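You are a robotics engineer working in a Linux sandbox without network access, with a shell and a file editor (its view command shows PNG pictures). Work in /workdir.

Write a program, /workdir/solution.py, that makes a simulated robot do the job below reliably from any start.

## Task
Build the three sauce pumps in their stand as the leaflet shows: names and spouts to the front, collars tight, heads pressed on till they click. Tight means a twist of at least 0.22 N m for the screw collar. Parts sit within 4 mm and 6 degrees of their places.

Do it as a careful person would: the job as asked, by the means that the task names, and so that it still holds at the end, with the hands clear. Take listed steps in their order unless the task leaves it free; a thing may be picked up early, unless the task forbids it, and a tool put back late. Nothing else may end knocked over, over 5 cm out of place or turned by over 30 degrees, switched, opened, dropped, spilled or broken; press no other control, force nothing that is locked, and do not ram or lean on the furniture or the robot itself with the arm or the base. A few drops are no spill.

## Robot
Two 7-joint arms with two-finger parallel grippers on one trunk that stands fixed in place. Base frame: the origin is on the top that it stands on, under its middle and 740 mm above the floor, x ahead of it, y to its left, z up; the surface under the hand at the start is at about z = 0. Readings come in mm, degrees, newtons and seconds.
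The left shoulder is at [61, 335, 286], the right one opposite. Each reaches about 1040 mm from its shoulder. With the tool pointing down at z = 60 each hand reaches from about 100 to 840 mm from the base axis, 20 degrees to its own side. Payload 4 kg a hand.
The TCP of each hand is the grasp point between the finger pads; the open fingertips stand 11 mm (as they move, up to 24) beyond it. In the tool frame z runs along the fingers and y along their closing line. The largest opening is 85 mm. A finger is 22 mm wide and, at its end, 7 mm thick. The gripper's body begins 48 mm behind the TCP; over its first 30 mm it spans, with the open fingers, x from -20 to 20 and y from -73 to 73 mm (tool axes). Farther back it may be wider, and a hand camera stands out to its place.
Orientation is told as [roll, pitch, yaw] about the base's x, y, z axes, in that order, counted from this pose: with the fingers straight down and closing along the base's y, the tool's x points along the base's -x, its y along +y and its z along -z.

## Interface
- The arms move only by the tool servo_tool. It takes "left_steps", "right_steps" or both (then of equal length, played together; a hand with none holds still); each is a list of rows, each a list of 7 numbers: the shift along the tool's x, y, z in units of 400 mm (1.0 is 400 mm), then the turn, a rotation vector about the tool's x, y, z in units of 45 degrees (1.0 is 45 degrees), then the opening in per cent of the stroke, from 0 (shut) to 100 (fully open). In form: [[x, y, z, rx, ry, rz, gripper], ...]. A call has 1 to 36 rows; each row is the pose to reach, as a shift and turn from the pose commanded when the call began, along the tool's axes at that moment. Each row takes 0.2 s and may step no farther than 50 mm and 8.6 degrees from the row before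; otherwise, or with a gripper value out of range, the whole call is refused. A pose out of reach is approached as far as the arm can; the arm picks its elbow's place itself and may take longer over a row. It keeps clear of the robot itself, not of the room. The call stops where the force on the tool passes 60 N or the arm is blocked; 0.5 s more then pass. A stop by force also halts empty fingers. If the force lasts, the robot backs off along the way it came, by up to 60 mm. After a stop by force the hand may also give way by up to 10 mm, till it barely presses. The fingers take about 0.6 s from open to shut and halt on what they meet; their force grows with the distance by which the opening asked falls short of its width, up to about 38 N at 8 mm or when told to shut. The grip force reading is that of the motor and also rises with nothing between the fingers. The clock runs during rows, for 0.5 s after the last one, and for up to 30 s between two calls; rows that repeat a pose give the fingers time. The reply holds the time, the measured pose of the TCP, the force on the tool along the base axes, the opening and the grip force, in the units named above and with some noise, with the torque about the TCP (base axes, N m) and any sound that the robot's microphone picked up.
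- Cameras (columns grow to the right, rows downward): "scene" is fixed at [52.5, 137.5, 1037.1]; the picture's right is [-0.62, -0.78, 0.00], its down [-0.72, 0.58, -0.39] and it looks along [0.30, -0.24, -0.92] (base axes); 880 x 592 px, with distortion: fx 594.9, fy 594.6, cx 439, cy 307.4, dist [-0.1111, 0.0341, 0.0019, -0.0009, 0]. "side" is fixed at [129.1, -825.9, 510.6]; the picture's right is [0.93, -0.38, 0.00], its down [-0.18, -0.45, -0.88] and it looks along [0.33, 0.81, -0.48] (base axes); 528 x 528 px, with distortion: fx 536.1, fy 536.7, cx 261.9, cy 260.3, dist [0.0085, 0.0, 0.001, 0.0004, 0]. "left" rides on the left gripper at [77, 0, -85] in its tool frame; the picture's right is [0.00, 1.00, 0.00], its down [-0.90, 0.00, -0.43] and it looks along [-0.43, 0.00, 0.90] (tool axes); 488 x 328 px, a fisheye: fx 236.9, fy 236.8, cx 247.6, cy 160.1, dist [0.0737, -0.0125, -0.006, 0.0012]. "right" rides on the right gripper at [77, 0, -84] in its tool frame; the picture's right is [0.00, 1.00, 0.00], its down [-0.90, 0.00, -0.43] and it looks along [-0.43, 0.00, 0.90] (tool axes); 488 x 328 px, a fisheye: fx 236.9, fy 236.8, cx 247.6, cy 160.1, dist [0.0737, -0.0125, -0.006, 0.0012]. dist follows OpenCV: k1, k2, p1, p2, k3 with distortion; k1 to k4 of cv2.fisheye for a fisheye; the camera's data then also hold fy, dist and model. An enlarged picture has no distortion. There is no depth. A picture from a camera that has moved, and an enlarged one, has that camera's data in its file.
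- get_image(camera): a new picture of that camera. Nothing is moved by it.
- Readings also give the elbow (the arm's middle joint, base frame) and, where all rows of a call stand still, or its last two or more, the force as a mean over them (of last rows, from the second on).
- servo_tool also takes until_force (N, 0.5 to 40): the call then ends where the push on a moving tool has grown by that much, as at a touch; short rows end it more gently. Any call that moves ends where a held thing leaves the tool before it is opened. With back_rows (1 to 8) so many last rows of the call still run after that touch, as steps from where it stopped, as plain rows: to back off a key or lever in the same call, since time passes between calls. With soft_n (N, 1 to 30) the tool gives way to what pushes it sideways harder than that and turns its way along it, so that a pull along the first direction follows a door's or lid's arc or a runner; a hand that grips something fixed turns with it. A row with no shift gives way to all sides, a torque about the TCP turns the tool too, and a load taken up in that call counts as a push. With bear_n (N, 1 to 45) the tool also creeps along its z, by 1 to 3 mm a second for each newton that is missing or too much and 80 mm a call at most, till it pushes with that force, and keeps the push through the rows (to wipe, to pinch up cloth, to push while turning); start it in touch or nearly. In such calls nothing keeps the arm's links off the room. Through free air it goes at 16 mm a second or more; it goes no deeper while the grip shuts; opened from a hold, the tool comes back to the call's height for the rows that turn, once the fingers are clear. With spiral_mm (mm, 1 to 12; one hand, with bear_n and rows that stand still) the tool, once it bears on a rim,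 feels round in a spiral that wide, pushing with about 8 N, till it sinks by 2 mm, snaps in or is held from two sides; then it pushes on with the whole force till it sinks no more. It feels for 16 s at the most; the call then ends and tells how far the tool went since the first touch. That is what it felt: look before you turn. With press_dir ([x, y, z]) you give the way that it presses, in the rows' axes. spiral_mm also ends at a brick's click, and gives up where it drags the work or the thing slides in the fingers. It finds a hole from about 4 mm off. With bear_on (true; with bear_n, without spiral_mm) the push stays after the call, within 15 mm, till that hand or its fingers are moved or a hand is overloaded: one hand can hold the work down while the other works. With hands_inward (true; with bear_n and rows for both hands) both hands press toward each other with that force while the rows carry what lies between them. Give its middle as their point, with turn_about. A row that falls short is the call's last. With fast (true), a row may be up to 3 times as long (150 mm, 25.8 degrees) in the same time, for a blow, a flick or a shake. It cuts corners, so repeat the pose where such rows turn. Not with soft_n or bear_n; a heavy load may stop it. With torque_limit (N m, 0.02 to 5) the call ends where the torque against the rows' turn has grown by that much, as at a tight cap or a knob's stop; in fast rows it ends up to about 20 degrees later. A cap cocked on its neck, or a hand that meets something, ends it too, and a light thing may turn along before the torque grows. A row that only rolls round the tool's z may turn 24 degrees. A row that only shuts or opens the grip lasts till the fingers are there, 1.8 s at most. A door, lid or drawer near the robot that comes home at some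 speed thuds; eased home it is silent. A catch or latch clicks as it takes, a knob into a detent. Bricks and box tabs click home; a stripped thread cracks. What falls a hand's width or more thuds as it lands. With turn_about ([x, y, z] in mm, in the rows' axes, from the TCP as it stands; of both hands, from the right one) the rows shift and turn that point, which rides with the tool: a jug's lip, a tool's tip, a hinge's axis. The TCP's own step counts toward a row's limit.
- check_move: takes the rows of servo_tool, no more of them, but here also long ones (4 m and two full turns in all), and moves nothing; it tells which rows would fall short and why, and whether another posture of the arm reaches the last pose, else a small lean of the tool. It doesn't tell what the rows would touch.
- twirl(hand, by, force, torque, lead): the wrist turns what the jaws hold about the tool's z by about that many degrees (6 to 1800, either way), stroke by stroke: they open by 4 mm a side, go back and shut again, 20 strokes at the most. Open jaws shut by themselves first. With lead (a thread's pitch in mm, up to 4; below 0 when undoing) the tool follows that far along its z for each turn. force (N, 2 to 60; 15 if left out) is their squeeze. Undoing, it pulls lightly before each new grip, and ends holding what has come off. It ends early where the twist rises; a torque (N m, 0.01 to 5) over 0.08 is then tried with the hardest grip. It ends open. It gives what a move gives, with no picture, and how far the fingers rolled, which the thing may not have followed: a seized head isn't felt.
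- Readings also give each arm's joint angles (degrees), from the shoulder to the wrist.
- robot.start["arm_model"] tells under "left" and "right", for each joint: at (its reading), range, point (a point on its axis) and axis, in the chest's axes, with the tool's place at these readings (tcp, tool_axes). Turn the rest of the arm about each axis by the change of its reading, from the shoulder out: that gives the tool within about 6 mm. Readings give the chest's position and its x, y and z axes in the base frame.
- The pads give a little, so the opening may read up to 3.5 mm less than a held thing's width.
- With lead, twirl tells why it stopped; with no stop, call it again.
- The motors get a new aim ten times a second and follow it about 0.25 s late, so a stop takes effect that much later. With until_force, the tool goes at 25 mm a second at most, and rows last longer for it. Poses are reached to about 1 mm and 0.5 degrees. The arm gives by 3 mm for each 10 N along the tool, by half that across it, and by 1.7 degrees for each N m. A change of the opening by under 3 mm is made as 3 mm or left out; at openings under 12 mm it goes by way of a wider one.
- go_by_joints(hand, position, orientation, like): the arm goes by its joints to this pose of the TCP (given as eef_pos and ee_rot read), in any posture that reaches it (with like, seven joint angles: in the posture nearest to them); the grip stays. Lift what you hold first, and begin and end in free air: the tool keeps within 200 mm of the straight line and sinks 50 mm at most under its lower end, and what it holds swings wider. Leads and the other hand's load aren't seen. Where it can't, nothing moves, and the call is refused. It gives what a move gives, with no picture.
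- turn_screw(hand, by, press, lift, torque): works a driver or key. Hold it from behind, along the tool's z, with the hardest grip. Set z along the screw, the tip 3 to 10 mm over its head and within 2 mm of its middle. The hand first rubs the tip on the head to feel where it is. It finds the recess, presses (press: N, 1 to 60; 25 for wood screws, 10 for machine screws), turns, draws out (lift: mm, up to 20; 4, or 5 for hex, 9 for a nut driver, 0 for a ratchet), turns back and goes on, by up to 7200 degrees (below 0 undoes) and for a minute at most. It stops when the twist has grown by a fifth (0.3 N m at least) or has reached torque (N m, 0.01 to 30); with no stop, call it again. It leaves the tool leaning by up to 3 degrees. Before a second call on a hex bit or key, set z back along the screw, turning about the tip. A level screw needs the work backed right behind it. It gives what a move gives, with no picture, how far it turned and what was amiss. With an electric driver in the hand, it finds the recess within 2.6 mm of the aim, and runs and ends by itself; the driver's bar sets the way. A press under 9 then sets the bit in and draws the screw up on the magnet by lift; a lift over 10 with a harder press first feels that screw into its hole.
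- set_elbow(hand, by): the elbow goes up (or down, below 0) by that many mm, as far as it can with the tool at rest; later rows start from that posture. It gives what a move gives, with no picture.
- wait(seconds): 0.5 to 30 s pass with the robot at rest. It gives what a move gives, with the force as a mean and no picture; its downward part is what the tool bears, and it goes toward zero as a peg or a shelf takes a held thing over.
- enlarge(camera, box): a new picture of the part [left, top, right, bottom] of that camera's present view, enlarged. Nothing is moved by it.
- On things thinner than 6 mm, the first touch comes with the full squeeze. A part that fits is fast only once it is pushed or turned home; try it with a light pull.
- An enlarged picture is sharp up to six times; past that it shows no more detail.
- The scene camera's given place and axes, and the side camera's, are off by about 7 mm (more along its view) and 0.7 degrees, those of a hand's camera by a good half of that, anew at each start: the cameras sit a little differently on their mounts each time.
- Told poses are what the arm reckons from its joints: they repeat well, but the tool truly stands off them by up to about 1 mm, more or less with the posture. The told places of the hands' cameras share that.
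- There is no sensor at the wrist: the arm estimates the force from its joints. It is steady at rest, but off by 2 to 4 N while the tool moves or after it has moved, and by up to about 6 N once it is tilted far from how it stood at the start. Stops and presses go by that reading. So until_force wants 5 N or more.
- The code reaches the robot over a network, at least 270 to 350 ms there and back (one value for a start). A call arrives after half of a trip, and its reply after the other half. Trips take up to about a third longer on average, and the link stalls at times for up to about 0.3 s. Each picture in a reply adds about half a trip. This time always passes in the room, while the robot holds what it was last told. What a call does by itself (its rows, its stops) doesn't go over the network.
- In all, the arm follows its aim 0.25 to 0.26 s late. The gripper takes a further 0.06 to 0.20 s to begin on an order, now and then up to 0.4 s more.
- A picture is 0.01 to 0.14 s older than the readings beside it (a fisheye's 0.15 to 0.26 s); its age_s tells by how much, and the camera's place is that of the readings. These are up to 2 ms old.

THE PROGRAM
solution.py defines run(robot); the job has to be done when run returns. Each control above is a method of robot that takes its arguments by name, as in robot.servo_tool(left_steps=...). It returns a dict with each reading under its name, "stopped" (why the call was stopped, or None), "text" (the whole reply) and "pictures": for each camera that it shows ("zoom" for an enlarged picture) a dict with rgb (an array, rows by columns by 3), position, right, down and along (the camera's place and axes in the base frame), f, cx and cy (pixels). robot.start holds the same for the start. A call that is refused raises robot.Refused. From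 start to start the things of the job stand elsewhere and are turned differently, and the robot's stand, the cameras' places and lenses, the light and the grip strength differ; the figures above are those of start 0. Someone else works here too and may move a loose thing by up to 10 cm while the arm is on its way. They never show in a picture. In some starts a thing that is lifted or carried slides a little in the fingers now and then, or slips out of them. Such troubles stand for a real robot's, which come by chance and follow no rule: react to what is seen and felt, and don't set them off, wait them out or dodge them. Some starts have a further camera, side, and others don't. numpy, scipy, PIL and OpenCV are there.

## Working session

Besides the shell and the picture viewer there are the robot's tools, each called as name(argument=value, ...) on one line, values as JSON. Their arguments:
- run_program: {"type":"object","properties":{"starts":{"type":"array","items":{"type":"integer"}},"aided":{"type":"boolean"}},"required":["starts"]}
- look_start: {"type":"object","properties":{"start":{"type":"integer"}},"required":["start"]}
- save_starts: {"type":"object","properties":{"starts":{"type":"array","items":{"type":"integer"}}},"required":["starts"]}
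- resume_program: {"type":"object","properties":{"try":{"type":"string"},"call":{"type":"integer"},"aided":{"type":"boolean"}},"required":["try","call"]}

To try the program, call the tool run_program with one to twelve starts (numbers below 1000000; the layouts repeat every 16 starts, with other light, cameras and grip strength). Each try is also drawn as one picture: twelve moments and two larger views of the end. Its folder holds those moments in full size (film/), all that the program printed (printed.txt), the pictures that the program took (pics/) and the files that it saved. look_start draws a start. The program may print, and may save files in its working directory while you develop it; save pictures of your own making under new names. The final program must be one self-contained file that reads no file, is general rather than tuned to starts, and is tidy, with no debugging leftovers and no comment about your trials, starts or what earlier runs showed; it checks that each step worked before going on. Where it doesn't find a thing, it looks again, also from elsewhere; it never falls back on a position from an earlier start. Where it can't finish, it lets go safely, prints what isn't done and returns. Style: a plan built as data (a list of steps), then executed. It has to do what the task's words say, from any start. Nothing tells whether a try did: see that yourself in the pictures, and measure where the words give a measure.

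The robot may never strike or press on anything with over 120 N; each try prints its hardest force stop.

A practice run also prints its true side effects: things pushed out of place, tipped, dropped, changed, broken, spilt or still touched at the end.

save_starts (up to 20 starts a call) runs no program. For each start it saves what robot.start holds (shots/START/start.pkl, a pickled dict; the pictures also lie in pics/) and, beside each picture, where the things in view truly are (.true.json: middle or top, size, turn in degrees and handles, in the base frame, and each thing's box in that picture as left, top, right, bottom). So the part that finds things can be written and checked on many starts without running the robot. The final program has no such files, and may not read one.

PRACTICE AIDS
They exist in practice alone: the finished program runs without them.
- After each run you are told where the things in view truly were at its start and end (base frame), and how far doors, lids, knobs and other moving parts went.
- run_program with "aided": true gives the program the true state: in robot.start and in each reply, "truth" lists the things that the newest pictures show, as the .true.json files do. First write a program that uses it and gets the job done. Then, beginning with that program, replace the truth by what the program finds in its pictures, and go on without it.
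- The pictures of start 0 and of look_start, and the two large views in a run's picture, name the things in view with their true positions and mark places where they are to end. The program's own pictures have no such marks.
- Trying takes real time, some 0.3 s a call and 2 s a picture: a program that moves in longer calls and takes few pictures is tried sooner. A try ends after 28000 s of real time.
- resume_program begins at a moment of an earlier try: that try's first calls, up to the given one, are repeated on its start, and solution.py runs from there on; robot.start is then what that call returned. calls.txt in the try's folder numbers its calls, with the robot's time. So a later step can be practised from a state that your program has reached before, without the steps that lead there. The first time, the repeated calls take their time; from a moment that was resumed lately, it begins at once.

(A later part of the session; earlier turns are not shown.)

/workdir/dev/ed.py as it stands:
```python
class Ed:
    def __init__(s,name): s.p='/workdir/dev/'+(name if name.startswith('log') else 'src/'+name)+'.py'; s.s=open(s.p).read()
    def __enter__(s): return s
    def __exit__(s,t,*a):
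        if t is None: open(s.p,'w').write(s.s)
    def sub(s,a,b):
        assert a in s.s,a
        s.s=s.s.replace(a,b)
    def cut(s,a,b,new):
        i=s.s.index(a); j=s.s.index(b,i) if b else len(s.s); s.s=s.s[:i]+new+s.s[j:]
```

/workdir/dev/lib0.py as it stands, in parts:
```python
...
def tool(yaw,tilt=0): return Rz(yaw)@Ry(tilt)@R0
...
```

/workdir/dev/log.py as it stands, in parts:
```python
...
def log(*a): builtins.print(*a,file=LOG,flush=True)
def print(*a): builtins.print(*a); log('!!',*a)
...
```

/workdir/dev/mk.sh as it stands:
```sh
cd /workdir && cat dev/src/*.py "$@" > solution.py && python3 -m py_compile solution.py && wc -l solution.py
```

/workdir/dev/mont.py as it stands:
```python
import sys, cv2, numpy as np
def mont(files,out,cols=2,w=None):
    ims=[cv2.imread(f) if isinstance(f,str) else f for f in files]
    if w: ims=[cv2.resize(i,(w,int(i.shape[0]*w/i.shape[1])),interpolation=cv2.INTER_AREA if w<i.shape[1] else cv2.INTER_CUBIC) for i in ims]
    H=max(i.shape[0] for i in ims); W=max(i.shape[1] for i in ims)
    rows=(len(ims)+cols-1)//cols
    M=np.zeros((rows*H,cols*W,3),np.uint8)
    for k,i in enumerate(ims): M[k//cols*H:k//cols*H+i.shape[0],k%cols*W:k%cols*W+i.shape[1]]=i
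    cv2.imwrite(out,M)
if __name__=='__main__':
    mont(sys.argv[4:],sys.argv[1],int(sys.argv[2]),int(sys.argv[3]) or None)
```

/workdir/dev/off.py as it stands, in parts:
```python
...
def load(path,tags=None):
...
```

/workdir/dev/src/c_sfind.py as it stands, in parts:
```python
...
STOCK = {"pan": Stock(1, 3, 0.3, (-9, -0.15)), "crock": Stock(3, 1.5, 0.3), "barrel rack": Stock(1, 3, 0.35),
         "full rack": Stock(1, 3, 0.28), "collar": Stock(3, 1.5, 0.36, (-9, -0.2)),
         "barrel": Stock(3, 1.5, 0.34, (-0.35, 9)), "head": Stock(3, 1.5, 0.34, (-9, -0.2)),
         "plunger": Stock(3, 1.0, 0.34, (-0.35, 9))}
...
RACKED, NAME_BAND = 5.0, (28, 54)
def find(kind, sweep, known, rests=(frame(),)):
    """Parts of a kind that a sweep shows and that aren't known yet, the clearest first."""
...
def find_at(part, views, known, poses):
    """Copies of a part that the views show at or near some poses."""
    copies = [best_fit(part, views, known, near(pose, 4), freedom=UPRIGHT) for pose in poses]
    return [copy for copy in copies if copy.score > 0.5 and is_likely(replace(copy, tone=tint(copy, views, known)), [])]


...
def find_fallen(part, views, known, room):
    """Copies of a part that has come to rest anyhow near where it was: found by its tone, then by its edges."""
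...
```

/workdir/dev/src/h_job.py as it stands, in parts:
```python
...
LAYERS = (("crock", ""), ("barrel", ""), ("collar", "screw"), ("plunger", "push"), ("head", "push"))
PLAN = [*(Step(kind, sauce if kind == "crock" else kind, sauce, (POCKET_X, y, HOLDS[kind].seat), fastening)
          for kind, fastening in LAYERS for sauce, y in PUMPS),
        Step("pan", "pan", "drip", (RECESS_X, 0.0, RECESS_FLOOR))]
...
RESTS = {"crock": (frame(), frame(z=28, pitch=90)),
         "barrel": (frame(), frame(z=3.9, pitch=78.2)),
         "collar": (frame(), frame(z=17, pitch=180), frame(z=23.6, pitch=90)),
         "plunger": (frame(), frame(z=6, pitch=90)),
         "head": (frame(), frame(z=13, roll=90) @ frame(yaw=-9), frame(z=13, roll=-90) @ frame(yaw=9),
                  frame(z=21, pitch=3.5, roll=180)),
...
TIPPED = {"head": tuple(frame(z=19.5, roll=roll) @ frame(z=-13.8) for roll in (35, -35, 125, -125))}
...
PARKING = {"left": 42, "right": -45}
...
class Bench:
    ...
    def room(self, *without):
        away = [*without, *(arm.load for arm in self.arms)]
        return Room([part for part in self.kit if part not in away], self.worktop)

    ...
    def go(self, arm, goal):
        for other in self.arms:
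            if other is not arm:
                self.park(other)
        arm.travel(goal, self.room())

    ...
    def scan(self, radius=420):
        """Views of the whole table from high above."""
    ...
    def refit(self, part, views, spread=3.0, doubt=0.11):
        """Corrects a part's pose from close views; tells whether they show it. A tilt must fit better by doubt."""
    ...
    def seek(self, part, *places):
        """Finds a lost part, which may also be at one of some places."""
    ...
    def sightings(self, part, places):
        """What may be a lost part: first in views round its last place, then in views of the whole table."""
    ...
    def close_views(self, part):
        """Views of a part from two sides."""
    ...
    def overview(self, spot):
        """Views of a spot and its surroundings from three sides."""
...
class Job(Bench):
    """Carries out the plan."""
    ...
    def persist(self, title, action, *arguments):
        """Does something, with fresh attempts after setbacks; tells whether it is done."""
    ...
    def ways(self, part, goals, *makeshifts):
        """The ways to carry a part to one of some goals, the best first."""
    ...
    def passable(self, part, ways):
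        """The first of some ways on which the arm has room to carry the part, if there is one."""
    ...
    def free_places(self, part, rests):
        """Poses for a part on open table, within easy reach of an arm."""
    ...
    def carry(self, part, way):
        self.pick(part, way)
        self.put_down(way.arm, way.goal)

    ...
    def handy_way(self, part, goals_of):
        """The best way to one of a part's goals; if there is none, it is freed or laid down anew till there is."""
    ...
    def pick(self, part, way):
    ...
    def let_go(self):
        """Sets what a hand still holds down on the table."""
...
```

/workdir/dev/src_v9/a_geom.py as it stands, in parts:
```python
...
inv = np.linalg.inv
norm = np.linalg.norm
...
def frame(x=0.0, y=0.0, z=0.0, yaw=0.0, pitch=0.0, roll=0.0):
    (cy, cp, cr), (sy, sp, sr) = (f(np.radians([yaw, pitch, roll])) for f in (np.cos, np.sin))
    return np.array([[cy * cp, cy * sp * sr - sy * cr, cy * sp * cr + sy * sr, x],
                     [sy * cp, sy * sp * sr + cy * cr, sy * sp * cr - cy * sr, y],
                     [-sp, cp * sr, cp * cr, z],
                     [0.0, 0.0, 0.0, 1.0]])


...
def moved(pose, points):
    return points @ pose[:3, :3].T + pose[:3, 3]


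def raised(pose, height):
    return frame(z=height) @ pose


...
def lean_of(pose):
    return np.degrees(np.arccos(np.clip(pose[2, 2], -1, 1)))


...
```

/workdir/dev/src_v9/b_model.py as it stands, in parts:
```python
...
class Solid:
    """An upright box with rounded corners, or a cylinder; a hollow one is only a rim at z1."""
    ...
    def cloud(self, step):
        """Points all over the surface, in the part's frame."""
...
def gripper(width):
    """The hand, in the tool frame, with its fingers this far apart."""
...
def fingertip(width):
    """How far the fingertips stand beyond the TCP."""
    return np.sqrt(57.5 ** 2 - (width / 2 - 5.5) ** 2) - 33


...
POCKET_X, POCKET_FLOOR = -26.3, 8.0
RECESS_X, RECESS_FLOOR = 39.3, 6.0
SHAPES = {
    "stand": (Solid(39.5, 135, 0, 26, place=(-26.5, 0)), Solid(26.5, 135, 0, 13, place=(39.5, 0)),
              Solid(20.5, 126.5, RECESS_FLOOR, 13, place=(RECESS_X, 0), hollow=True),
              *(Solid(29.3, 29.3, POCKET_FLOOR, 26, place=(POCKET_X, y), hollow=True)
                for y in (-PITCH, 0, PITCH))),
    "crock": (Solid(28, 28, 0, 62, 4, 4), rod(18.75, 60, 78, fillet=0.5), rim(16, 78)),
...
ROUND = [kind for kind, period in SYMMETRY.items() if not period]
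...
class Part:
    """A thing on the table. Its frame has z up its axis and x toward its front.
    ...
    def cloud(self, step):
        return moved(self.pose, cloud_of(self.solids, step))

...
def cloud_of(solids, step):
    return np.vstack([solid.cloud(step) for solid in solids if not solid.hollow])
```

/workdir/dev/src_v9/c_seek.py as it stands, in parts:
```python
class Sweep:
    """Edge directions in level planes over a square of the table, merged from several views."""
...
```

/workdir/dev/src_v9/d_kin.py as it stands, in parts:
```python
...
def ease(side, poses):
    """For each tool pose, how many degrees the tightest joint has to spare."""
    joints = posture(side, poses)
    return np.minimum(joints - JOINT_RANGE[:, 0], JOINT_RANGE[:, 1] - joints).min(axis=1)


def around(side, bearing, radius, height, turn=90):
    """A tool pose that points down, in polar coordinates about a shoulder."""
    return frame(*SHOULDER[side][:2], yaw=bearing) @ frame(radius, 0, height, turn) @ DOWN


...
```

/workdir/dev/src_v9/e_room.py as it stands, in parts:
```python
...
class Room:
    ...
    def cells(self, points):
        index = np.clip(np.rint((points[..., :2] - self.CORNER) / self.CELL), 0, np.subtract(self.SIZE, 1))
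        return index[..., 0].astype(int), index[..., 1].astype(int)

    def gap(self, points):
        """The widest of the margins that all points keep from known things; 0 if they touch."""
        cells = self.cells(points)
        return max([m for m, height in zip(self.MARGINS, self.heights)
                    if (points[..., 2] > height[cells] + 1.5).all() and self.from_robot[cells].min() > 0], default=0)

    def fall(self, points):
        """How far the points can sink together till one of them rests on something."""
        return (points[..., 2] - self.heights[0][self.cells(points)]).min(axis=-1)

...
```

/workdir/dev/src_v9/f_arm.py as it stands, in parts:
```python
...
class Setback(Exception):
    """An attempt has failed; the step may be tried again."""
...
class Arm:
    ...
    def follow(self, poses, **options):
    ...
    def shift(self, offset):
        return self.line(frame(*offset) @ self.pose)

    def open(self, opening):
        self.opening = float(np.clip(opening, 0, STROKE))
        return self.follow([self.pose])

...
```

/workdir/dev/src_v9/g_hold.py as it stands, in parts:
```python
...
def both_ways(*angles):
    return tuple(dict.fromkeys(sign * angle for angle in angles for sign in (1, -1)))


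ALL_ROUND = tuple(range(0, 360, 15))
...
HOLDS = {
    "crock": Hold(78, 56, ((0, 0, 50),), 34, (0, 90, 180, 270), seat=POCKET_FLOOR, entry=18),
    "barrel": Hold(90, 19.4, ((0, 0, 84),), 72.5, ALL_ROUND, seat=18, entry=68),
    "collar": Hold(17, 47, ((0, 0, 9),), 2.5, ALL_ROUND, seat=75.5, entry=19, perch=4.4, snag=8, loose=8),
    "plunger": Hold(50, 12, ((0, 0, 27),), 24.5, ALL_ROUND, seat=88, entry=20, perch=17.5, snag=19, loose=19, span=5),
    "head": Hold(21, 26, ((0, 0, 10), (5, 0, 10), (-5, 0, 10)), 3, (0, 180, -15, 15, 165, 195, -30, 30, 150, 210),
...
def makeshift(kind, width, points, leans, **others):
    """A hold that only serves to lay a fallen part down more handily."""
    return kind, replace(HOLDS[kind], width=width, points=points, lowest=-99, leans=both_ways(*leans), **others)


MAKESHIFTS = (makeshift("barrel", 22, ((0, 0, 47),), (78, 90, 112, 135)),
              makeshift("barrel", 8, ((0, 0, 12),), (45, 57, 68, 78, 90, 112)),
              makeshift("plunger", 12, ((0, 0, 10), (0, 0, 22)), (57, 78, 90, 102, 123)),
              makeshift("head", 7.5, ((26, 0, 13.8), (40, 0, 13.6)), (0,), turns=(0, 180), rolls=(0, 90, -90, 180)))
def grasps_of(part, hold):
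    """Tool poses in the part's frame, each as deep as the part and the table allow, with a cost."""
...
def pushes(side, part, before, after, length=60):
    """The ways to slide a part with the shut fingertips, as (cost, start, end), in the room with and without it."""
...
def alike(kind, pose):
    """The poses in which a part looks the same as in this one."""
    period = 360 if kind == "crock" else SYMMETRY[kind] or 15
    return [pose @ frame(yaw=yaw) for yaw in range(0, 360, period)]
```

```bash
cd /workdir; grep -v "^   #" runs/032_start127/log.txt | cut -c1-200 | head -70
```

```text
left mount [-2.9  2.2 -4.7  0.8  0.2 -0.1]
==== STEP finding the kit real 1464
==== STEP chili head real 1464
  refit seek 2 False head [526.8 -49.8  89.5] yaw -15.4 lean 65.5 sc 0.00
  rolled head [528.4 -29.5  18.5] yaw -78.9 lean 101.2 sc 0.21
  refit seek 2 False head [353.2  41.5   0. ] yaw -24.2 lean 0.0 sc 0.00
  rolled head [347.9  34.1  23.3] yaw -30.8 lean 128.4 sc 0.57
  seek head [347.9  34.1  23.3] yaw -30.8 lean 128.4 sc 0.57
  refit take_stock 2 True pan [202.3 -90.1   0. ] yaw 95.6 lean 0.0 sc 0.52
  setback no hand can take it as it lies
!! chili head: no hand can take it as it lies
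  refit seek 2 True head [347.8  34.5  22.5] yaw -30.8 lean 128.4 sc 0.60
  rolled head [347.7  34.5  22.5] yaw -30.7 lean 128.7 sc 0.60
  seek head [347.8  34.5  22.5] yaw -30.8 lean 128.4 sc 0.60
  refit take_stock 2 True pan [202.5 -90.2   0. ] yaw 95.6 lean 0.0 sc 0.53
  setback no hand can take it as it lies
!! chili head: no hand can take it as it lies
  refit seek 2 True head [347.7  33.8  23.3] yaw -30.8 lean 128.4 sc 0.58
  rolled head [347.6  33.7  23.3] yaw -30.4 lean 128.7 sc 0.57
  seek head [347.7  33.8  23.3] yaw -30.8 lean 128.4 sc 0.58
  refit take_stock 2 True pan [202.5 -90.3   0. ] yaw 95.6 lean 0.0 sc 0.53
  setback no hand can take it as it lies
!! chili head: no hand can take it as it lies
  refit seek 2 True head [348.   34.6  22.3] yaw -30.9 lean 128.4 sc 0.60
  rolled head [348.   34.6  22.4] yaw -30.6 lean 128.8 sc 0.60
  seek head [348.   34.6  22.3] yaw -30.9 lean 128.4 sc 0.60
  refit take_stock 2 True pan [202.3 -90.3   0. ] yaw 95.7 lean 0.0 sc 0.54
  setback no hand can take it as it lies
!! chili head: no hand can take it as it lies
  refit seek 2 True head [347.9  34.4  22.2] yaw -30.7 lean 128.4 sc 0.59
  rolled head [347.9  34.4  22.3] yaw -30.2 lean 128.9 sc 0.58
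  seek head [347.9  34.4  22.2] yaw -30.7 lean 128.4 sc 0.59
  refit take_stock 2 True pan [202.5 -90.1   0. ] yaw 95.7 lean 0.0 sc 0.53
  setback no hand can take it as it lies
!! chili head: no hand can take it as it lies
  refit seek 2 True head [347.9  34.3  22.9] yaw -30.9 lean 128.4 sc 0.60
  rolled head [347.8  34.4  22.9] yaw -30.7 lean 128.7 sc 0.59
  seek head [347.9  34.3  22.9] yaw -30.9 lean 128.4 sc 0.60
  refit take_stock 2 True pan [202.3 -89.7   1.5] yaw 95.9 lean 0.0 sc 0.56
  setback no hand can take it as it lies
!! chili head: no hand can take it as it lies
  refit seek 2 True head [347.8  34.4  22.9] yaw -30.9 lean 128.4 sc 0.60
  rolled head [347.7  34.3  22.9] yaw -31.0 lean 127.9 sc 0.59
  seek head [347.8  34.4  22.9] yaw -30.9 lean 128.4 sc 0.60
  refit take_stock 2 True pan [202.4 -89.7   1.5] yaw 95.9 lean 0.0 sc 0.58
  setback no hand can take it as it lies
!! chili head: no hand can take it as it lies
  refit seek 2 True head [347.6  34.4  22.8] yaw -30.9 lean 128.4 sc 0.60
  rolled head [347.4  34.2  22.8] yaw -31.0 lean 127.5 sc 0.58
  seek head [347.6  34.4  22.8] yaw -30.9 lean 128.4 sc 0.60
  refit take_stock 2 True pan [202.3 -89.8   1.5] yaw 95.9 lean 0.0 sc 0.59
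  setback no hand can take it as it lies
!! chili head: no hand can take it as it lies
==== STEP clearing the hands real 2540
!! Not done: chili head, mustard head, drip pan
end real 2546 cpu 545 mem 257
```

```bash
cd /workdir/dev; cat > t66.py <<'E'
from off import *
from scipy.optimize import minimize
import collections
def scene(kind,S):
    stand=Part('stand',S,0.5,'stand'); kit=[stand,Part('leaflet',frame(S[0,3]+110,S[1,3]-20,0,180),0.5,'leaflet')]
    for k,_ in LAYERS:
        if k==kind: break
        kit+=[Part(k,S@frame(POCKET_X,y,HOLDS[k].seat),0.5,k) for y in (-88,0,88)]
    return kit
class FA:
    def __init__(s,side): s.side=side; s.pose=around(side,PARKING[side],420,320); s.load=None
def job_for(kind,S):
    j=Job.__new__(Job); j.arms=[FA('left'),FA('right')]; j.kit=scene(kind,S); j.tried=[]; j.parts={}
    j.worktop=np.array([[190,S[1,3]-350,0],[190,S[1,3]+300,0],[540,S[1,3]-350,0],[540,S[1,3]+300,0.]]); return j
STANDS=[frame(436,35,0,173),frame(448,25,0,-177),frame(450,-180,0,186),frame(440,-430,0,178)]
def rest(kind,room,S,rng):
    c=cloud_of(SHAPES[kind],2); com=cloud_of(SHAPES[kind],2).mean(0)
    spot=moved(S,np.array([rng.uniform(-100,100),rng.uniform(-170,170),0]))
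    R=Rotation.random(random_state=rng).as_matrix()
    def pose(v):
        T=np.eye(4); T[:3,:3]=Rotation.from_rotvec(v[2:]/25).as_matrix()@R; T[:3,3]=spot+[v[0],v[1],0]-T[:3,:3]@com
        return raised(T,-room.fall(moved(T,c)))
    f=lambda v:moved(pose(v),com)[2]+0.004*(v[0]**2+v[1]**2)
    v=np.zeros(5); e=f(v)
    for sg in np.geomspace(6,0.3,700):
        w=v+rng.normal(0,sg,5); g=f(w)
        if g<e: v,e=w,g
    return pose(v)
if __name__=='__main__':
    rng=np.random.default_rng(1); cases=[]
    for kind in ('head','plunger','collar','barrel'):
        n=0
        while n<30:
            si=n%4; j=job_for(kind,STANDS[si]); room=j.room()
            for _ in range(50):
                T=rest(kind,room,STANDS[si],rng); p=Part(kind,T); c=p.cloud(3)
                if (room.heights[0][room.cells(c)]>0).mean()>0.1 and c.mean(0)[2]<45 and room.depth[room.cells(c)].max()<5: break
            cases.append((kind,si,T)); n+=1
    cases.insert(0,('head',0,np.array([[0.83,-0.14,0.54,347.54],[-0.48,-0.66,0.57,34.44],[0.28,-0.74,-0.62,22],[0,0,0,1]])))
    cases[0][2][:3,:3]=Rotation.from_matrix(cases[0][2][:3,:3]).as_matrix()
    pickle.dump(cases,open('cases.pkl','wb'))
E
cat > t67.py <<'E'
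from t66 import *
cases=pickle.load(open('cases.pkl','rb')); tally=collections.Counter()
for i,(kind,si,T) in enumerate(cases):
    if kind not in sys.argv[1:]: continue
    S=STANDS[si]; j=job_for(kind,S); part=Part(kind,T.copy(),0.5,kind); j.kit.append(part); t=time.time()
    goals=alike(kind,S@frame(POCKET_X,0,HOLDS[kind].seat))
    r='direct'; way=j.passable(part,j.ways(part,goals))
    if not way:
        r='laid'; places=j.free_places(part,RESTS[kind]+TIPPED.get(kind,()))
        way=j.passable(part,j.ways(part,places,*(h for k,h in MAKESHIFTS if k==kind and lean_of(T)>8)))
    if not way:
        r='push' if any(c<np.inf for a in j.arms for c,_,_ in pushes(a.side,part,j.room(),j.room(part))) else 'NONE'
    tally[kind,r]+=1; m=moved(inv(S),part.cloud(3).mean(0))
    if r=='NONE' or i==0: print(i,kind,r,'mid in stand',m.round(),'lean %.0f'%lean_of(T),'%.0fs'%(time.time()-t),flush=True)
print(dict(tally))
E
export OMP_NUM_THREADS=1; time python t66.py; timeout 500 python t67.py head collar > a.txt 2>&1 & timeout 500 python t67.py plunger barrel > b.txt 2>&1; wait; cat a.txt b.txt
```

```text
0 head NONE mid in stand [69. 11. 20.] lean 128 1s
1 head NONE mid in stand [58. 12. 20.] lean 90 1s
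4 head NONE mid in stand [16. 25. 29.] lean 90 1s
5 head NONE mid in stand [36. 93. 24.] lean 90 1s
7 head NONE mid in stand [-3. 35. 34.] lean 179 1s
9 head NONE mid in stand [-44. -46.  35.] lean 90 1s
11 head NONE mid in stand [ 23. -63.  24.] lean 91 1s
12 head NONE mid in stand [ 31. -59.  23.] lean 2 2s
13 head NONE mid in stand [61.  7. 20.] lean 90 1s
14 head NONE mid in stand [  25. -104.   24.] lean 90 1s
16 head NONE mid in stand [-46. -51.  36.] lean 3 2s
17 head NONE mid in stand [ 20. 112.  28.] lean 83 1s
19 head NONE mid in stand [-26.  50.  36.] lean 90 1s
20 head NONE mid in stand [25. 47. 21.] lean 179 1s
22 head NONE mid in stand [ 25. -84.  24.] lean 90 1s
24 head NONE mid in stand [43. 76. 21.] lean 177 1s
25 head NONE mid in stand [  25. -126.   22.] lean 141 1s
26 head NONE mid in stand [-20.  46.  35.] lean 15 2s
28 head NONE mid in stand [  37. -109.   21.] lean 177 1s
29 head NONE mid in stand [ 32. -89.  24.] lean 90 1s
61 collar NONE mid in stand [-84. -52.  22.] lean 137 1s
62 collar NONE mid in stand [ 37. -27.  21.] lean 180 1s
65 collar NONE mid in stand [ 52. -50.  21.] lean 180 1s
70 collar NONE mid in stand [54.  6. 21.] lean 180 1s
73 collar NONE mid in stand [  38. -107.   21.] lean 180 1s
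75 collar NONE mid in stand [ 38. -83.  21.] lean 180 1s
78 collar NONE mid in stand [28. 70. 29.] lean 158 1s
79 collar NONE mid in stand [39. 55. 21.] lean 180 1s
83 collar NONE mid in stand [ 38. -85.  21.] lean 180 1s
84 collar NONE mid in stand [-92.  20.  24.] lean 90 1s
85 collar NONE mid in stand [23. 71. 37.] lean 90 1s
88 collar NONE mid in stand [26. 54. 29.] lean 157 1s
89 collar NONE mid in stand [-92.  10.  15.] lean 161 1s
{('head', 'NONE'): 20, ('head', 'direct'): 8, ('head', 'laid'): 3, ('collar', 'NONE'): 13, ('collar', 'direct'): 15, ('collar', 'push'): 2}
31 plunger NONE mid in stand [25. 94. 19.] lean 90 1s
32 plunger NONE mid in stand [-22. -53.  32.] lean 90 1s
33 plunger NONE mid in stand [-32.  52.  32.] lean 90 1s
34 plunger NONE mid in stand [-37.  37.  32.] lean 90 1s
35 plunger NONE mid in stand [-16.  36.  32.] lean 90 1s
36 plunger NONE mid in stand [21. 79. 19.] lean 90 1s
37 plunger NONE mid in stand [ 39. -30.  19.] lean 90 1s
38 plunger NONE mid in stand [ 31. 117.  19.] lean 90 1s
39 plunger NONE mid in stand [-47. -51.  32.] lean 90 1s
40 plunger NONE mid in stand [ 21. -48.  19.] lean 90 1s
41 plunger NONE mid in stand [-34.  45.  32.] lean 90 1s
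42 plunger NONE mid in stand [-23.  36.  32.] lean 90 1s
43 plunger NONE mid in stand [ -6. -42.  32.] lean 90 1s
44 plunger NONE mid in stand [21. 72. 19.] lean 90 1s
45 plunger NONE mid in stand [ 21. -34.  19.] lean 90 1s
46 plunger NONE mid in stand [-14. -40.  32.] lean 90 1s
47 plunger NONE mid in stand [   8. -117.   32.] lean 90 1s
49 plunger NONE mid in stand [ 21. -18.  19.] lean 90 1s
50 plunger NONE mid in stand [ 49. -94.  19.] lean 90 1s
51 plunger NONE mid in stand [  27. -110.   19.] lean 90 1s
52 plunger NONE mid in stand [-57. -34.  32.] lean 90 1s
53 plunger NONE mid in stand [-30. -51.  32.] lean 90 1s
54 plunger NONE mid in stand [39. 20. 19.] lean 90 1s
55 plunger NONE mid in stand [ 29. -87.  19.] lean 90 1s
56 plunger NONE mid in stand [-17. -38.  32.] lean 90 1s
57 plunger NONE mid in stand [40. 94. 19.] lean 90 1s
58 plunger NONE mid in stand [ 21. -43.  19.] lean 90 1s
59 plunger NONE mid in stand [ 21. -88.  19.] lean 90 1s
60 plunger NONE mid in stand [  31. -124.   19.] lean 90 1s
91 barrel NONE mid in stand [37.  1. 29.] lean 77 1s
96 barrel NONE mid in stand [ 38. -67.  29.] lean 77 1s
98 barrel NONE mid in stand [-85. -24.  25.] lean 126 1s
100 barrel NONE mid in stand [-84. -30.  25.] lean 126 1s
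103 barrel NONE mid in stand [-65.  49.  37.] lean 91 1s
106 barrel NONE mid in stand [ 76. 103.  21.] lean 112 1s
108 barrel NONE mid in stand [ 81. -17.  20.] lean 104 2s
109 barrel NONE mid in stand [ 34. -88.  30.] lean 74 1s
110 barrel NONE mid in stand [ 34. -90.  29.] lean 77 1s
111 barrel NONE mid in stand [ 22. -34.  34.] lean 112 1s
112 barrel NONE mid in stand [-81.  37.  27.] lean 133 1s
113 barrel NONE mid in stand [-64. -40.  37.] lean 90 1s
{('plunger', 'NONE'): 29, ('plunger', 'laid'): 1, ('barrel', 'NONE'): 12, ('barrel', 'direct'): 16, ('barrel', 'push'): 2}
real	0m29.658s
user	0m29.020s
sys	0m0.383s
```

```bash
cd /workdir/dev; python - <<'E'
from ed import Ed
with Ed('b_model') as e:
    e.sub('''    """An upright box with rounded corners, or a cylinder; a hollow one is only a rim at z1."""
''','''    """An upright box with rounded corners, or a cylinder.

    A hollow one is only a rim at z1. A well is sunk into its top: two half widths and the floor's height.
    """
''')
    e.sub('''    drawn: bool = True

    @lru_cache(None)
    def pose(self):
        return frame(*self.place)
''','''    drawn: bool = True
    well: tuple = ()

    @lru_cache(None)
    def pose(self):
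        return frame(*self.place)

    def in_well(self, points):
        return (np.abs(points[:, :2]) < self.well[:2]).all(1) & (points[:, 2] > self.well[2])
''')
    e.cut('''        local = inv(self.pose())
        start = moved(local, points) - [0, 0''','''    @lru_cache(None)
    def cloud''','''        local, centre = inv(self.pose()), [0, 0, (self.z0 + self.z1) / 2]
        start = moved(local, points) - centre
        ray = (eye - points) @ local[:3, :3].T + 1e-9
        shrink = 0.3 + 0.4 * self.fillet
        half = np.array([self.half_x, self.half_y, (self.z1 - self.z0) / 2]) - shrink
        radius = np.hypot(self.half_x - self.corner, self.half_y - self.corner) + self.corner - shrink
        one, two = (-half - start) / ray, (half - start) / ray
        length = (ray[:, :2] ** 2).sum(1)
        middle = -(start[:, :2] * ray[:, :2]).sum(1) / length
        chord = np.sqrt(np.maximum(middle ** 2 - ((start[:, :2] ** 2).sum(1) - radius ** 2) / length, 0))
        enter = np.maximum(np.minimum(one, two).max(1), middle - chord).clip(0)
        leave = np.minimum(np.maximum(one, two).min(1), middle + chord).clip(None, 1)
        if self.well:
            first, last = (self.in_well(centre + start + share[:, None] * ray) for share in (enter, leave))
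            return (enter < leave) & ~(first & last)
        return enter < leave

''')
    e.sub('''        return moved(self.pose(), points)


def rod''','''        if self.well:
            points[self.in_well(points), 2] = self.well[2]
        return moved(self.pose(), points)


def rod''')
    e.sub('''    "stand": (Solid(39.5, 135, 0, 26, place=(-26.5, 0)), Solid(26.5, 135, 0, 13, place=(39.5, 0)),
''','''    "stand": (Solid(39.5, 135, 0, 26, place=(-26.5, 0)),
              Solid(26.5, 135, 0, 13, place=(39.5, 0), well=(20.5, 126.5, RECESS_FLOOR)),
''')
with Ed('g_hold') as e:
    e.sub('''    It is gripped at one of its points, at one of its turns, leans and rolls. Within span of their
    middle, the fingertips stay at least lowest over its foot. Its foot ends at the height seat in
    the stand. Counted from there, it meets its hole's rim at entry, may halt at perch till it is
    made fast, is felt into its hole if it stops above snag, and may be let go below loose. It comes
    down run_up in front of its place. A shift in the fingers counts as seen if it exceeds blur.
''','''    It is gripped at one of its points, at one of its turns, leans and rolls, with the fingertips
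    at most one of its bites past that point. Within span of their middle, they stay at least lowest
    over its foot. Its foot ends at the height seat in the stand. Counted from there, it meets its
    hole's rim at entry, may halt at perch till it is made fast, is felt into its hole if it stops
    above snag, and may be let go below loose. It comes down run_up in front of its place. A shift
    in the fingers counts as seen if it exceeds blur.
''')
    e.sub('''    rolls: tuple = (0,)
''','''    rolls: tuple = (0,)
    bites: tuple = (16,)
''')
    e.cut('''def makeshift(''','''def grasps_of''','''def makeshift(kind, width, points, leans, **others):
    """A hold that only serves to lay a fallen part down more handily."""
    return kind, replace(HOLDS[kind], width=width, points=points, lowest=-99, leans=both_ways(*leans),
                         bites=(16, 8, 5.5, 3.5), **others)


MAKESHIFTS = (makeshift("barrel", 22, ((0, 0, 47),), (78, 90, 112, 135)),
              makeshift("barrel", 8, ((0, 0, 12),), (45, 57, 68, 78, 90, 112)),
              makeshift("collar", 47, ((0, 0, 9),), (0, 24, 90, 156, 180)),
              makeshift("plunger", 12, ((0, 0, 10), (0, 0, 22)), (57, 78, 90, 102, 123)),
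              makeshift("plunger", 50, tuple(itertools.product(both_ways(0, 7), both_ways(0, 7), (25,))), (0,),
                        rolls=(90, -90)),
              makeshift("head", 26, ((0, 0, 10),), (0, 24, 156, 180)),
              makeshift("head", 7.5, ((26, 0, 13.8), (40, 0, 13.6)), (0, 20), turns=(0, 180), rolls=ALL_ROUND))


''')
    e.sub('''            yield (centred @ frame(z=min(depth, 16) - fingertip(hold.width)),
                   (180 - lean_of(tool)) / 2 + 60 * abs(tool[2, 1]) + 2 * min(norm(point[:2]), 5))
''','''            cost = (180 - lean_of(tool)) / 2 + 60 * abs(tool[2, 1]) + 2 * min(norm(point[:2]), 5)
            for bite in sorted({min(depth, bite) for bite in hold.bites}):
                yield centred @ frame(z=bite - fingertip(hold.width)), cost + min(depth, 16) - bite
''')
with Ed('h_job') as e:
    e.sub('''            ways = self.ways(part, places, *(hold for kind, hold in MAKESHIFTS
                                             if kind == part.kind and lean_of(part.pose) > 8))
''','''            ways = self.ways(part, places, *(hold for kind, hold in MAKESHIFTS if kind == part.kind))
''')
E
sed -i 's/ and lean_of(T)>8//' t67.py; sed -i "s/print(dict(tally))/print(dict(tally),'%.0f s'%time.process_time())/" t67.py
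export OMP_NUM_THREADS=1; python t66.py; timeout 540 python t67.py head collar > a.txt 2>&1 & timeout 540 python t67.py plunger barrel > b.txt 2>&1; wait; cat a.txt b.txt
```

```text
0 head laid mid in stand [69. 11. 20.] lean 128 5s
2 head NONE mid in stand [47. 48. 17.] lean 90 1s
6 head NONE mid in stand [35. 91. 17.] lean 90 1s
8 head NONE mid in stand [ 30. -34.  16.] lean 4 2s
9 head NONE mid in stand [-19.  40.  34.] lean 179 2s
11 head NONE mid in stand [-43. -43.  35.] lean 90 1s
13 head NONE mid in stand [ 28. -61.  17.] lean 92 1s
14 head NONE mid in stand [ 30. -57.  16.] lean 3 2s
16 head NONE mid in stand [ 30. -94.  16.] lean 4 2s
20 head NONE mid in stand [-46. -51.  36.] lean 3 2s
21 head NONE mid in stand [ 22. 127.  18.] lean 67 1s
23 head NONE mid in stand [-26.  50.  36.] lean 90 1s
24 head NONE mid in stand [30. 47. 14.] lean 179 2s
26 head NONE mid in stand [ 30. -79.  17.] lean 90 1s
28 head NONE mid in stand [29. 78. 14.] lean 179 1s
29 head NONE mid in stand [  26. -115.   19.] lean 161 2s
30 head NONE mid in stand [-20.  46.  35.] lean 15 2s
62 collar NONE mid in stand [35. 90. 30.] lean 90 1s
65 collar NONE mid in stand [  31. -109.   30.] lean 90 2s
79 collar NONE mid in stand [ 43. -99.  18.] lean 170 2s
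{('head', 'laid'): 6, ('head', 'NONE'): 16, ('head', 'direct'): 9, ('collar', 'laid'): 10, ('collar', 'NONE'): 3, ('collar', 'direct'): 16, ('collar', 'push'): 1} 76 s
31 plunger NONE mid in stand [-50.  36.  32.] lean 90 2s
34 plunger NONE mid in stand [  41. -103.   12.] lean 90 2s
35 plunger NONE mid in stand [27. 93. 12.] lean 90 2s
36 plunger NONE mid in stand [-22. -53.  32.] lean 90 2s
37 plunger NONE mid in stand [-32.  52.  32.] lean 90 2s
38 plunger NONE mid in stand [-37.  37.  32.] lean 90 2s
39 plunger NONE mid in stand [-16.  36.  32.] lean 90 2s
41 plunger NONE mid in stand [ 52. -17.  12.] lean 90 2s
42 plunger NONE mid in stand [52. 50. 12.] lean 90 2s
45 plunger NONE mid in stand [-33. -52.  32.] lean 90 2s
46 plunger NONE mid in stand [ 34. -47.  21.] lean 119 2s
47 plunger NONE mid in stand [-34.  45.  32.] lean 90 2s
48 plunger NONE mid in stand [-14.  35.  32.] lean 90 2s
50 plunger NONE mid in stand [27. 72. 12.] lean 90 2s
51 plunger NONE mid in stand [ 27. -41.  12.] lean 90 2s
52 plunger NONE mid in stand [-13. -41.  32.] lean 90 2s
54 plunger NONE mid in stand [ 26. -18.  12.] lean 90 2s
55 plunger NONE mid in stand [ 46. -95.  12.] lean 90 2s
57 plunger NONE mid in stand [-56. -36.  32.] lean 90 2s
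58 plunger NONE mid in stand [-29. -52.  32.] lean 90 2s
100 barrel NONE mid in stand [ 54. -83.  24.] lean 89 2s
106 barrel NONE mid in stand [-85. -24.  25.] lean 126 1s
108 barrel NONE mid in stand [-84. -30.  25.] lean 126 1s
110 barrel NONE mid in stand [ 32. -25.  22.] lean 78 1s
111 barrel NONE mid in stand [-65.  49.  37.] lean 91 2s
114 barrel NONE mid in stand [ 45. 103.  23.] lean 81 2s
119 barrel NONE mid in stand [ 32. -29.  28.] lean 116 2s
120 barrel NONE mid in stand [-81.  37.  27.] lean 133 1s
{('plunger', 'NONE'): 20, ('plunger', 'laid'): 9, ('plunger', 'direct'): 1, ('barrel', 'laid'): 7, ('barrel', 'direct'): 14, ('barrel', 'push'): 1, ('barrel', 'NONE'): 8} 89 s
```

```bash
cd /workdir/dev; cat > t68.py <<'E'
from t66 import *
cases=pickle.load(open('cases.pkl','rb'))
for i in map(int,sys.argv[1:]):
    kind,si,T=cases[i]; S=STANDS[si]; j=job_for(kind,S); part=Part(kind,T.copy(),0.5,kind); j.kit.append(part); room=j.room(part)
    L=inv(S)@T; print('case',i,kind,'origin',L[:3,3].round(),'x',L[:3,0].round(2),'z',L[:3,2].round(2)); out=[]
    for hi,hold in enumerate([HOLDS[kind]]+[h for k,h in MAKESHIFTS if k==kind]):
        hand=np.vstack([cloud_of(gripper(round(hold.width+e)),10) for e in (0,9)])
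        for g,c in grasps_of(part,hold):
            tool=T@g; pts=moved(tool,hand); pen=room.heights[0][room.cells(pts)]+1.5-pts[:,2]
            out.append((round(pen.max(),1),hi,round(c),[round(ease(s,tool)[0]) for s in ('left','right')],hand[pen.argmax()].round(),moved(inv(S),pts[pen.argmax()]).round(),(inv(S)@tool)[:3,2].round(2)))
    for o in sorted(out,key=lambda o:o[0])[:3]: print('   ',*o)
E
OMP_NUM_THREADS=1 python t68.py 2 6 8 13 24 34 35 41 55 100 110 114 62 79
```

```text
case 2 head origin [55. 31. 19.] x [ 0.12  0.98 -0.16] z [-0.99  0.12 -0.  ]
    5.6 2 45 [-9, -54] [-11. -22.  16.] [63. 73.  9.] [-0.27 -0.21 -0.94]
    5.6 2 45 [34, -54] [11. 22. 16.] [63. 73.  9.] [-0.27 -0.21 -0.94]
    5.8 2 47 [-9, -53] [ 11. -15.  24.] [60. 50.  9.] [-0.27 -0.21 -0.94]
case 6 head origin [ 40. 108.  19.] x [ 0.32 -0.94 -0.16] z [-0.95 -0.32 -0.01]
    2.0 2 46 [3, -13] [-11.  15.  24.] [48. 70.  5.] [-0.3   0.15 -0.94]
    2.0 2 46 [-9, 16] [ 11. -15.  24.] [48. 70.  5.] [-0.3   0.15 -0.94]
    2.2 2 37 [20, 3] [ 11. -22.  16.] [13. 74. 25.] [-0.25 -0.02 -0.97]
case 8 head origin [ 33. -18.   7.] x [-0.16 -0.99 -0.06] z [-0.01 -0.06  1.  ]
    0.0 0 39 [-14, -9] [-11. -27.  16.] [ 65. -18.  14.] [-0.52 -0.62 -0.59]
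    0.3 0 29 [-14, -8] [-11. -27.  16.] [ 64. -23.  14.] [-0.52 -0.62 -0.59]
    0.6 0 39 [-14, -7] [-11. -27.  16.] [ 63. -28.  14.] [-0.52 -0.62 -0.59]
case 13 head origin [ 37. -45.  19.] x [ 0.02 -0.99 -0.16] z [-1.   -0.01 -0.03]
    10.8 2 57 [-2, -12] [11. -8. 24.] [ 12. -64.  17.] [-0.44 -0.03 -0.9 ]
    10.8 2 57 [-2, 22] [-11.   8.  24.] [ 12. -64.  17.] [-0.44 -0.03 -0.9 ]
    12.3 2 62 [-46, -4] [-11. -11.  24.] [ 13. -83.  15.] [-0.48  0.13 -0.87]
case 24 head origin [33. 31. 23.] x [-0.16  0.99  0.02] z [ 0.01  0.02 -1.  ]
    11.0 2 56 [-14, -58] [ 11. -15.  24.] [41. 52. -4.] [-0.53  0.23 -0.81]
    11.0 2 56 [-14, -58] [-11.  15.  24.] [41. 52. -4.] [-0.53  0.23 -0.81]
    12.1 2 55 [-14, -58] [ 11. -15.  24.] [40. 52. -5.] [-0.53  0.23 -0.81]
case 34 plunger origin [ 55. -83.  12.] x [ 0.79 -0.55 -0.27] z [-0.57 -0.82  0.  ]
    1.4 2 21 [1, 7] [11. 25. 21.] [  42. -135.   13.] [-0.01  0.01 -1.  ]
    2.7 2 21 [1, 7] [ 72. -14. -70.] [-19. -80. 105.] [-0.01  0.01 -1.  ]
    3.4 2 19 [1, 6] [11. 25. 21.] [  42. -135.   11.] [-0.01  0.01 -1.  ]
case 35 plunger origin [ 27. 117.  12.] x [ 0.89 -0.   -0.45] z [-0. -1. -0.]
    0.2 2 27 [15, 9] [-11.  36.  19.] [ 40. 128.  14.] [-0.21  0.   -0.98]
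    0.2 2 27 [15, 9] [ 11. -36.  19.] [ 40. 128.  14.] [-0.21  0.   -0.98]
    0.4 2 24 [24, 24] [-11.  32.  21.] [19. 60. 14.] [ 0.05  0.   -1.  ]
case 41 plunger origin [ 51. -41.  12.] x [-0.73  0.02  0.68] z [0.03 1.   0.  ]
    -4.3 2 31 [34, -2] [-36.  -5. -72.] [-9. -9. 97.] [ 0.3  -0.01 -0.96]
    -4.3 2 24 [44, 5] [11. 32. 21.] [ 62. -48.  19.] [ 0.04 -0.   -1.  ]
    -3.4 2 25 [33, -5] [-11. -32.  21.] [ 56. -48.  11.] [-0.22  0.01 -0.98]
case 55 plunger origin [  54. -118.   12.] x [-0.44 -0.16  0.89] z [-0.33  0.94  0.  ]
    -3.0 2 24 [13, 36] [-11. -25.  21.] [  67. -113.   17.] [-0.04 -0.01 -1.  ]
    -3.0 2 24 [13, 30] [11. 25. 21.] [  67. -113.   17.] [-0.04 -0.01 -1.  ]
    -1.1 2 29 [14, 19] [-11.  32.  21.] [  49. -127.   16.] [ 0.21  0.07 -0.98]
case 100 barrel origin [113. -83.  24.] x [0.01 0.3  0.95] z [-1.    0.01  0.01]
    -18.0 2 16 [15, 28] [ 11. -16.  24.] [112. -68.  20.] [-0.01 -0.04 -1.  ]
    -18.0 2 16 [15, 28] [-11.  16.  24.] [112. -68.  20.] [-0.01 -0.04 -1.  ]
    -16.0 2 21 [17, 26] [-11. -16.  24.] [ 91. -68.  17.] [ 0.2  -0.04 -0.98]
case 110 barrel origin [ 27. -83.  10.] x [ 0.89  0.01 -0.46] z [0.09 0.97 0.2 ]
    -3.9 0 41 [-14, -42] [ 11. -28.  16.] [ 61. -12.  18.] [-0.46  0.01 -0.89]
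    -3.9 0 41 [-14, -42] [-11.  28.  16.] [ 61. -12.  18.] [-0.46  0.01 -0.89]
    -1.2 0 20 [-14, -8] [11. 21. 24.] [ 13. -11.  29.] [-0.22  0.01 -0.98]
case 114 barrel origin [ 58. 160.  13.] x [-0.92  0.27  0.29] z [-0.23 -0.96  0.16]
    -6.2 0 27 [-14, 4] [11. 24. 16.] [64. 84. 21.] [-0.33 -0.08 -0.94]
    -6.2 0 27 [-14, -1] [-11. -24.  16.] [64. 84. 21.] [-0.33 -0.08 -0.94]
    -6.1 2 28 [-14, 34] [-11. -16.  24.] [ 40. 141.   8.] [ 0.22 -0.   -0.98]
case 62 collar origin [42. 94. 30.] x [-0.46  0.75  0.47] z [-0.85 -0.52 -0.  ]
    -0.2 1 33 [11, 14] [-20. -38. -16.] [  2. 103.  72.] [-0.12  0.19 -0.97]
    -0.2 1 33 [11, 28] [ 20.  38. -16.] [  2. 103.  72.] [-0.12  0.19 -0.97]
    0.9 1 53 [-21, 33] [11. 42. 12.] [64. 62. 14.] [-0.24  0.4  -0.88]
case 79 collar origin [ 42. -99.  26.] x [ 0.83 -0.53  0.15] z [ 0.18  0.   -0.98]
    1.9 1 21 [42, -6] [-11. -24.  22.] [  63. -116.   13.] [-0.19 -0.19 -0.96]
    1.9 1 17 [44, 33] [ 11. -30.  22.] [  40. -131.   13.] [ 0.18  0.   -0.98]
    1.9 1 17 [44, 33] [ 11. -30.  22.] [  40. -131.   13.] [ 0.18  0.   -0.98]
```

```bash
cd /workdir/dev; python - <<'E'
from ed import Ed
with Ed('c_sfind') as e:
    e.sub('''    return replace(found, score=found.score * rests(found))
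''','''    if part.kind in ROUND:
        found.pose = found.pose @ frame(yaw=np.degrees(np.arctan2(-found.pose[2, 1], -found.pose[2, 0])))
    return replace(found, score=found.score * rests(found))
''')
    e.sub('''    """A copy of a part, fitted in any attitude. Its score is 0 if it doesn't rest on anything."""
''','''    """A copy of a part, fitted in any attitude; a round one with its x downward. Its score is 0 if it floats."""
''')
with Ed('g_hold') as e:
    e.sub('''              makeshift("head", 26, ((0, 0, 10),), (0, 24, 156, 180)),
''','''              makeshift("head", 26, ((0, 0, 10),), (0, 24, 156, 180)),
              makeshift("head", 21, ((0, 0, 10.5),), (0, 15), rolls=(90, -90)),
''')
E
sed -i "s/^    goals=alike/    if kind in ROUND: part.pose=T@frame(yaw=np.degrees(np.arctan2(-T[2,1],-T[2,0])))\n    goals=alike/" t67.py
export OMP_NUM_THREADS=1; timeout 540 python t67.py head collar > a.txt 2>&1 & timeout 540 python t67.py plunger barrel > b.txt 2>&1; wait; cat a.txt b.txt | awk '!/stand \[ *-/'
```

```text
0 head laid mid in stand [69. 11. 20.] lean 128 5s
2 head NONE mid in stand [47. 48. 17.] lean 90 2s
6 head NONE mid in stand [35. 91. 17.] lean 90 2s
8 head NONE mid in stand [ 30. -34.  16.] lean 4 2s
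13 head NONE mid in stand [ 28. -61.  17.] lean 92 2s
14 head NONE mid in stand [ 30. -57.  16.] lean 3 3s
16 head NONE mid in stand [ 30. -94.  16.] lean 4 2s
21 head NONE mid in stand [ 22. 127.  18.] lean 67 2s
24 head NONE mid in stand [30. 47. 14.] lean 179 2s
26 head NONE mid in stand [ 30. -79.  17.] lean 90 2s
28 head NONE mid in stand [29. 78. 14.] lean 179 2s
29 head NONE mid in stand [  26. -115.   19.] lean 161 2s
79 collar NONE mid in stand [ 43. -99.  18.] lean 170 2s
{('head', 'laid'): 6, ('head', 'NONE'): 16, ('head', 'direct'): 9, ('collar', 'laid'): 12, ('collar', 'direct'): 16, ('collar', 'NONE'): 1, ('collar', 'push'): 1} 85 s
33 plunger NONE mid in stand [ 37. -92.  12.] lean 90 2s
54 plunger NONE mid in stand [ 26. -18.  12.] lean 90 2s
{('plunger', 'NONE'): 6, ('plunger', 'laid'): 24, ('barrel', 'laid'): 13, ('barrel', 'direct'): 16, ('barrel', 'NONE'): 1} 103 s
```

```bash
cd /workdir/dev; python - <<'E'
from ed import Ed
with Ed('h_job') as e:
    e.cut("    def sightings(","    def close_views",'''    def sightings(self, part, places):
        """What may be a lost part: first round its last place, then on the stand, then on the whole table."""
        known, room = [other for other in self.kit if other is not part], self.room(part)
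        rests = RESTS[part.kind] + (frame(z=RACKED),) * (part.kind == "plunger")

        def lying(centre, half, rests):
            sweep = Sweep(views, centre, half, STOCK[part.kind].cell)
            return [found for found in find(part.kind, sweep, known, rests) if found.name == part.name]

        views = self.overview(part.pose[:2, 3])
        yield [*find_at(part, views, known, [part.pose, *places]), *lying(part.pose[:2, 3], 170, rests),
               *find_fallen(part, views, known, room)]
        views += self.overview(self.stand.pose[:2, 3])
        ledges = [raised(rest, level) for level in LEDGES for rest in RESTS[part.kind]]
        yield [found for found in lying(self.stand.pose[:2, 3], 160, ledges) if abs(room.fall(found.cloud(3))) < 9]
        views += self.scan(460)
        yield lying(self.stand.pose[:2, 3], 540, rests)

''')
with Ed('b_model') as e:
    e.sub('''RECESS_X, RECESS_FLOOR = 39.3, 6.0
''','''RECESS_X, RECESS_FLOOR = 39.3, 6.0
LEDGES = (RECESS_FLOOR, 13.0, 26.0)  # the levels of the stand
''')
E
cat > x7.py <<'E'
RNG=np.random.default_rng()
def cycle(job,part,n):
    S=job.stand.pose
    def goals(part):
        out=[]
        for _ in range(12):
            spot=S@frame(RNG.uniform(15,70),RNG.uniform(-120,120),RNG.uniform(90,135))
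            out+=[spot@frame(yaw=y) for y in (range(0,360,45) if part.kind in ROUND else (RNG.uniform(-100,100),))]
            if job.ways(part,out): break
        return out
    if part.score==0: job.seek(part)
    way=job.passable(part,job.ways(part,goals(part)))
    if not way: raise Setback('no test way')
    job.pick(part,way); arm=way.arm; job.go(arm,way.goal@arm.grasp)
    step=frame(*(S[:3,:3]@[RNG.uniform(-12,0),RNG.uniform(-20,20),0]))@arm.pose
    arm.load=None; arm.opening=arm.width+4; arm.follow([arm.pose,step]); arm.shift([0,0,30])
    part.pose=way.goal; part.score=0
    print('TEST DROP',n,part.kind,'at',(inv(S)@part.pose)[:3,3].round())
def rescue(job,part):
    job.let_go()
    if part.score==0: job.seek(part)
    L=inv(job.stand.pose)@part.pose; log('  lies at',moved(inv(job.stand.pose),part.cloud(3).mean(0)),'x',L[:3,0].round(2),'z',L[:3,2].round(2))
    if job.room(part).gap(part.cloud(8)*[1,1,0]+[0,0,2])>=14 and abs(part.cloud(3)[:,2].min())<4: return log('  open table')
    job.carry(part,job.handy_way(part,job.upright_places))
    job.refit(part,job.close_views(part))
def _run(robot):
    job=Job(robot); job.persist('kit',job.survey)
    for s in PLAN[:3]: job.persist(s,job.attempt,s)
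    globals()['ATTEMPTS']=3
    parts={k:[p for p in job.kit if p.kind==k] for k in ('head','plunger','collar','barrel')}
    for n,k in enumerate(('plunger','head','collar','head','plunger','barrel','head','plunger')):
        if not parts[k]: continue
        part=parts[k].pop()
        if job.persist('drop %d'%n,cycle,job,part,n):
            print('  RESCUE',n,k,job.persist('rescue %d'%n,rescue,job,part))
    job.persist('end',job.withdraw)
E
cd ..; sh dev/mk.sh dev/log.py dev/x7.py
```

```text
1997 solution.py
```

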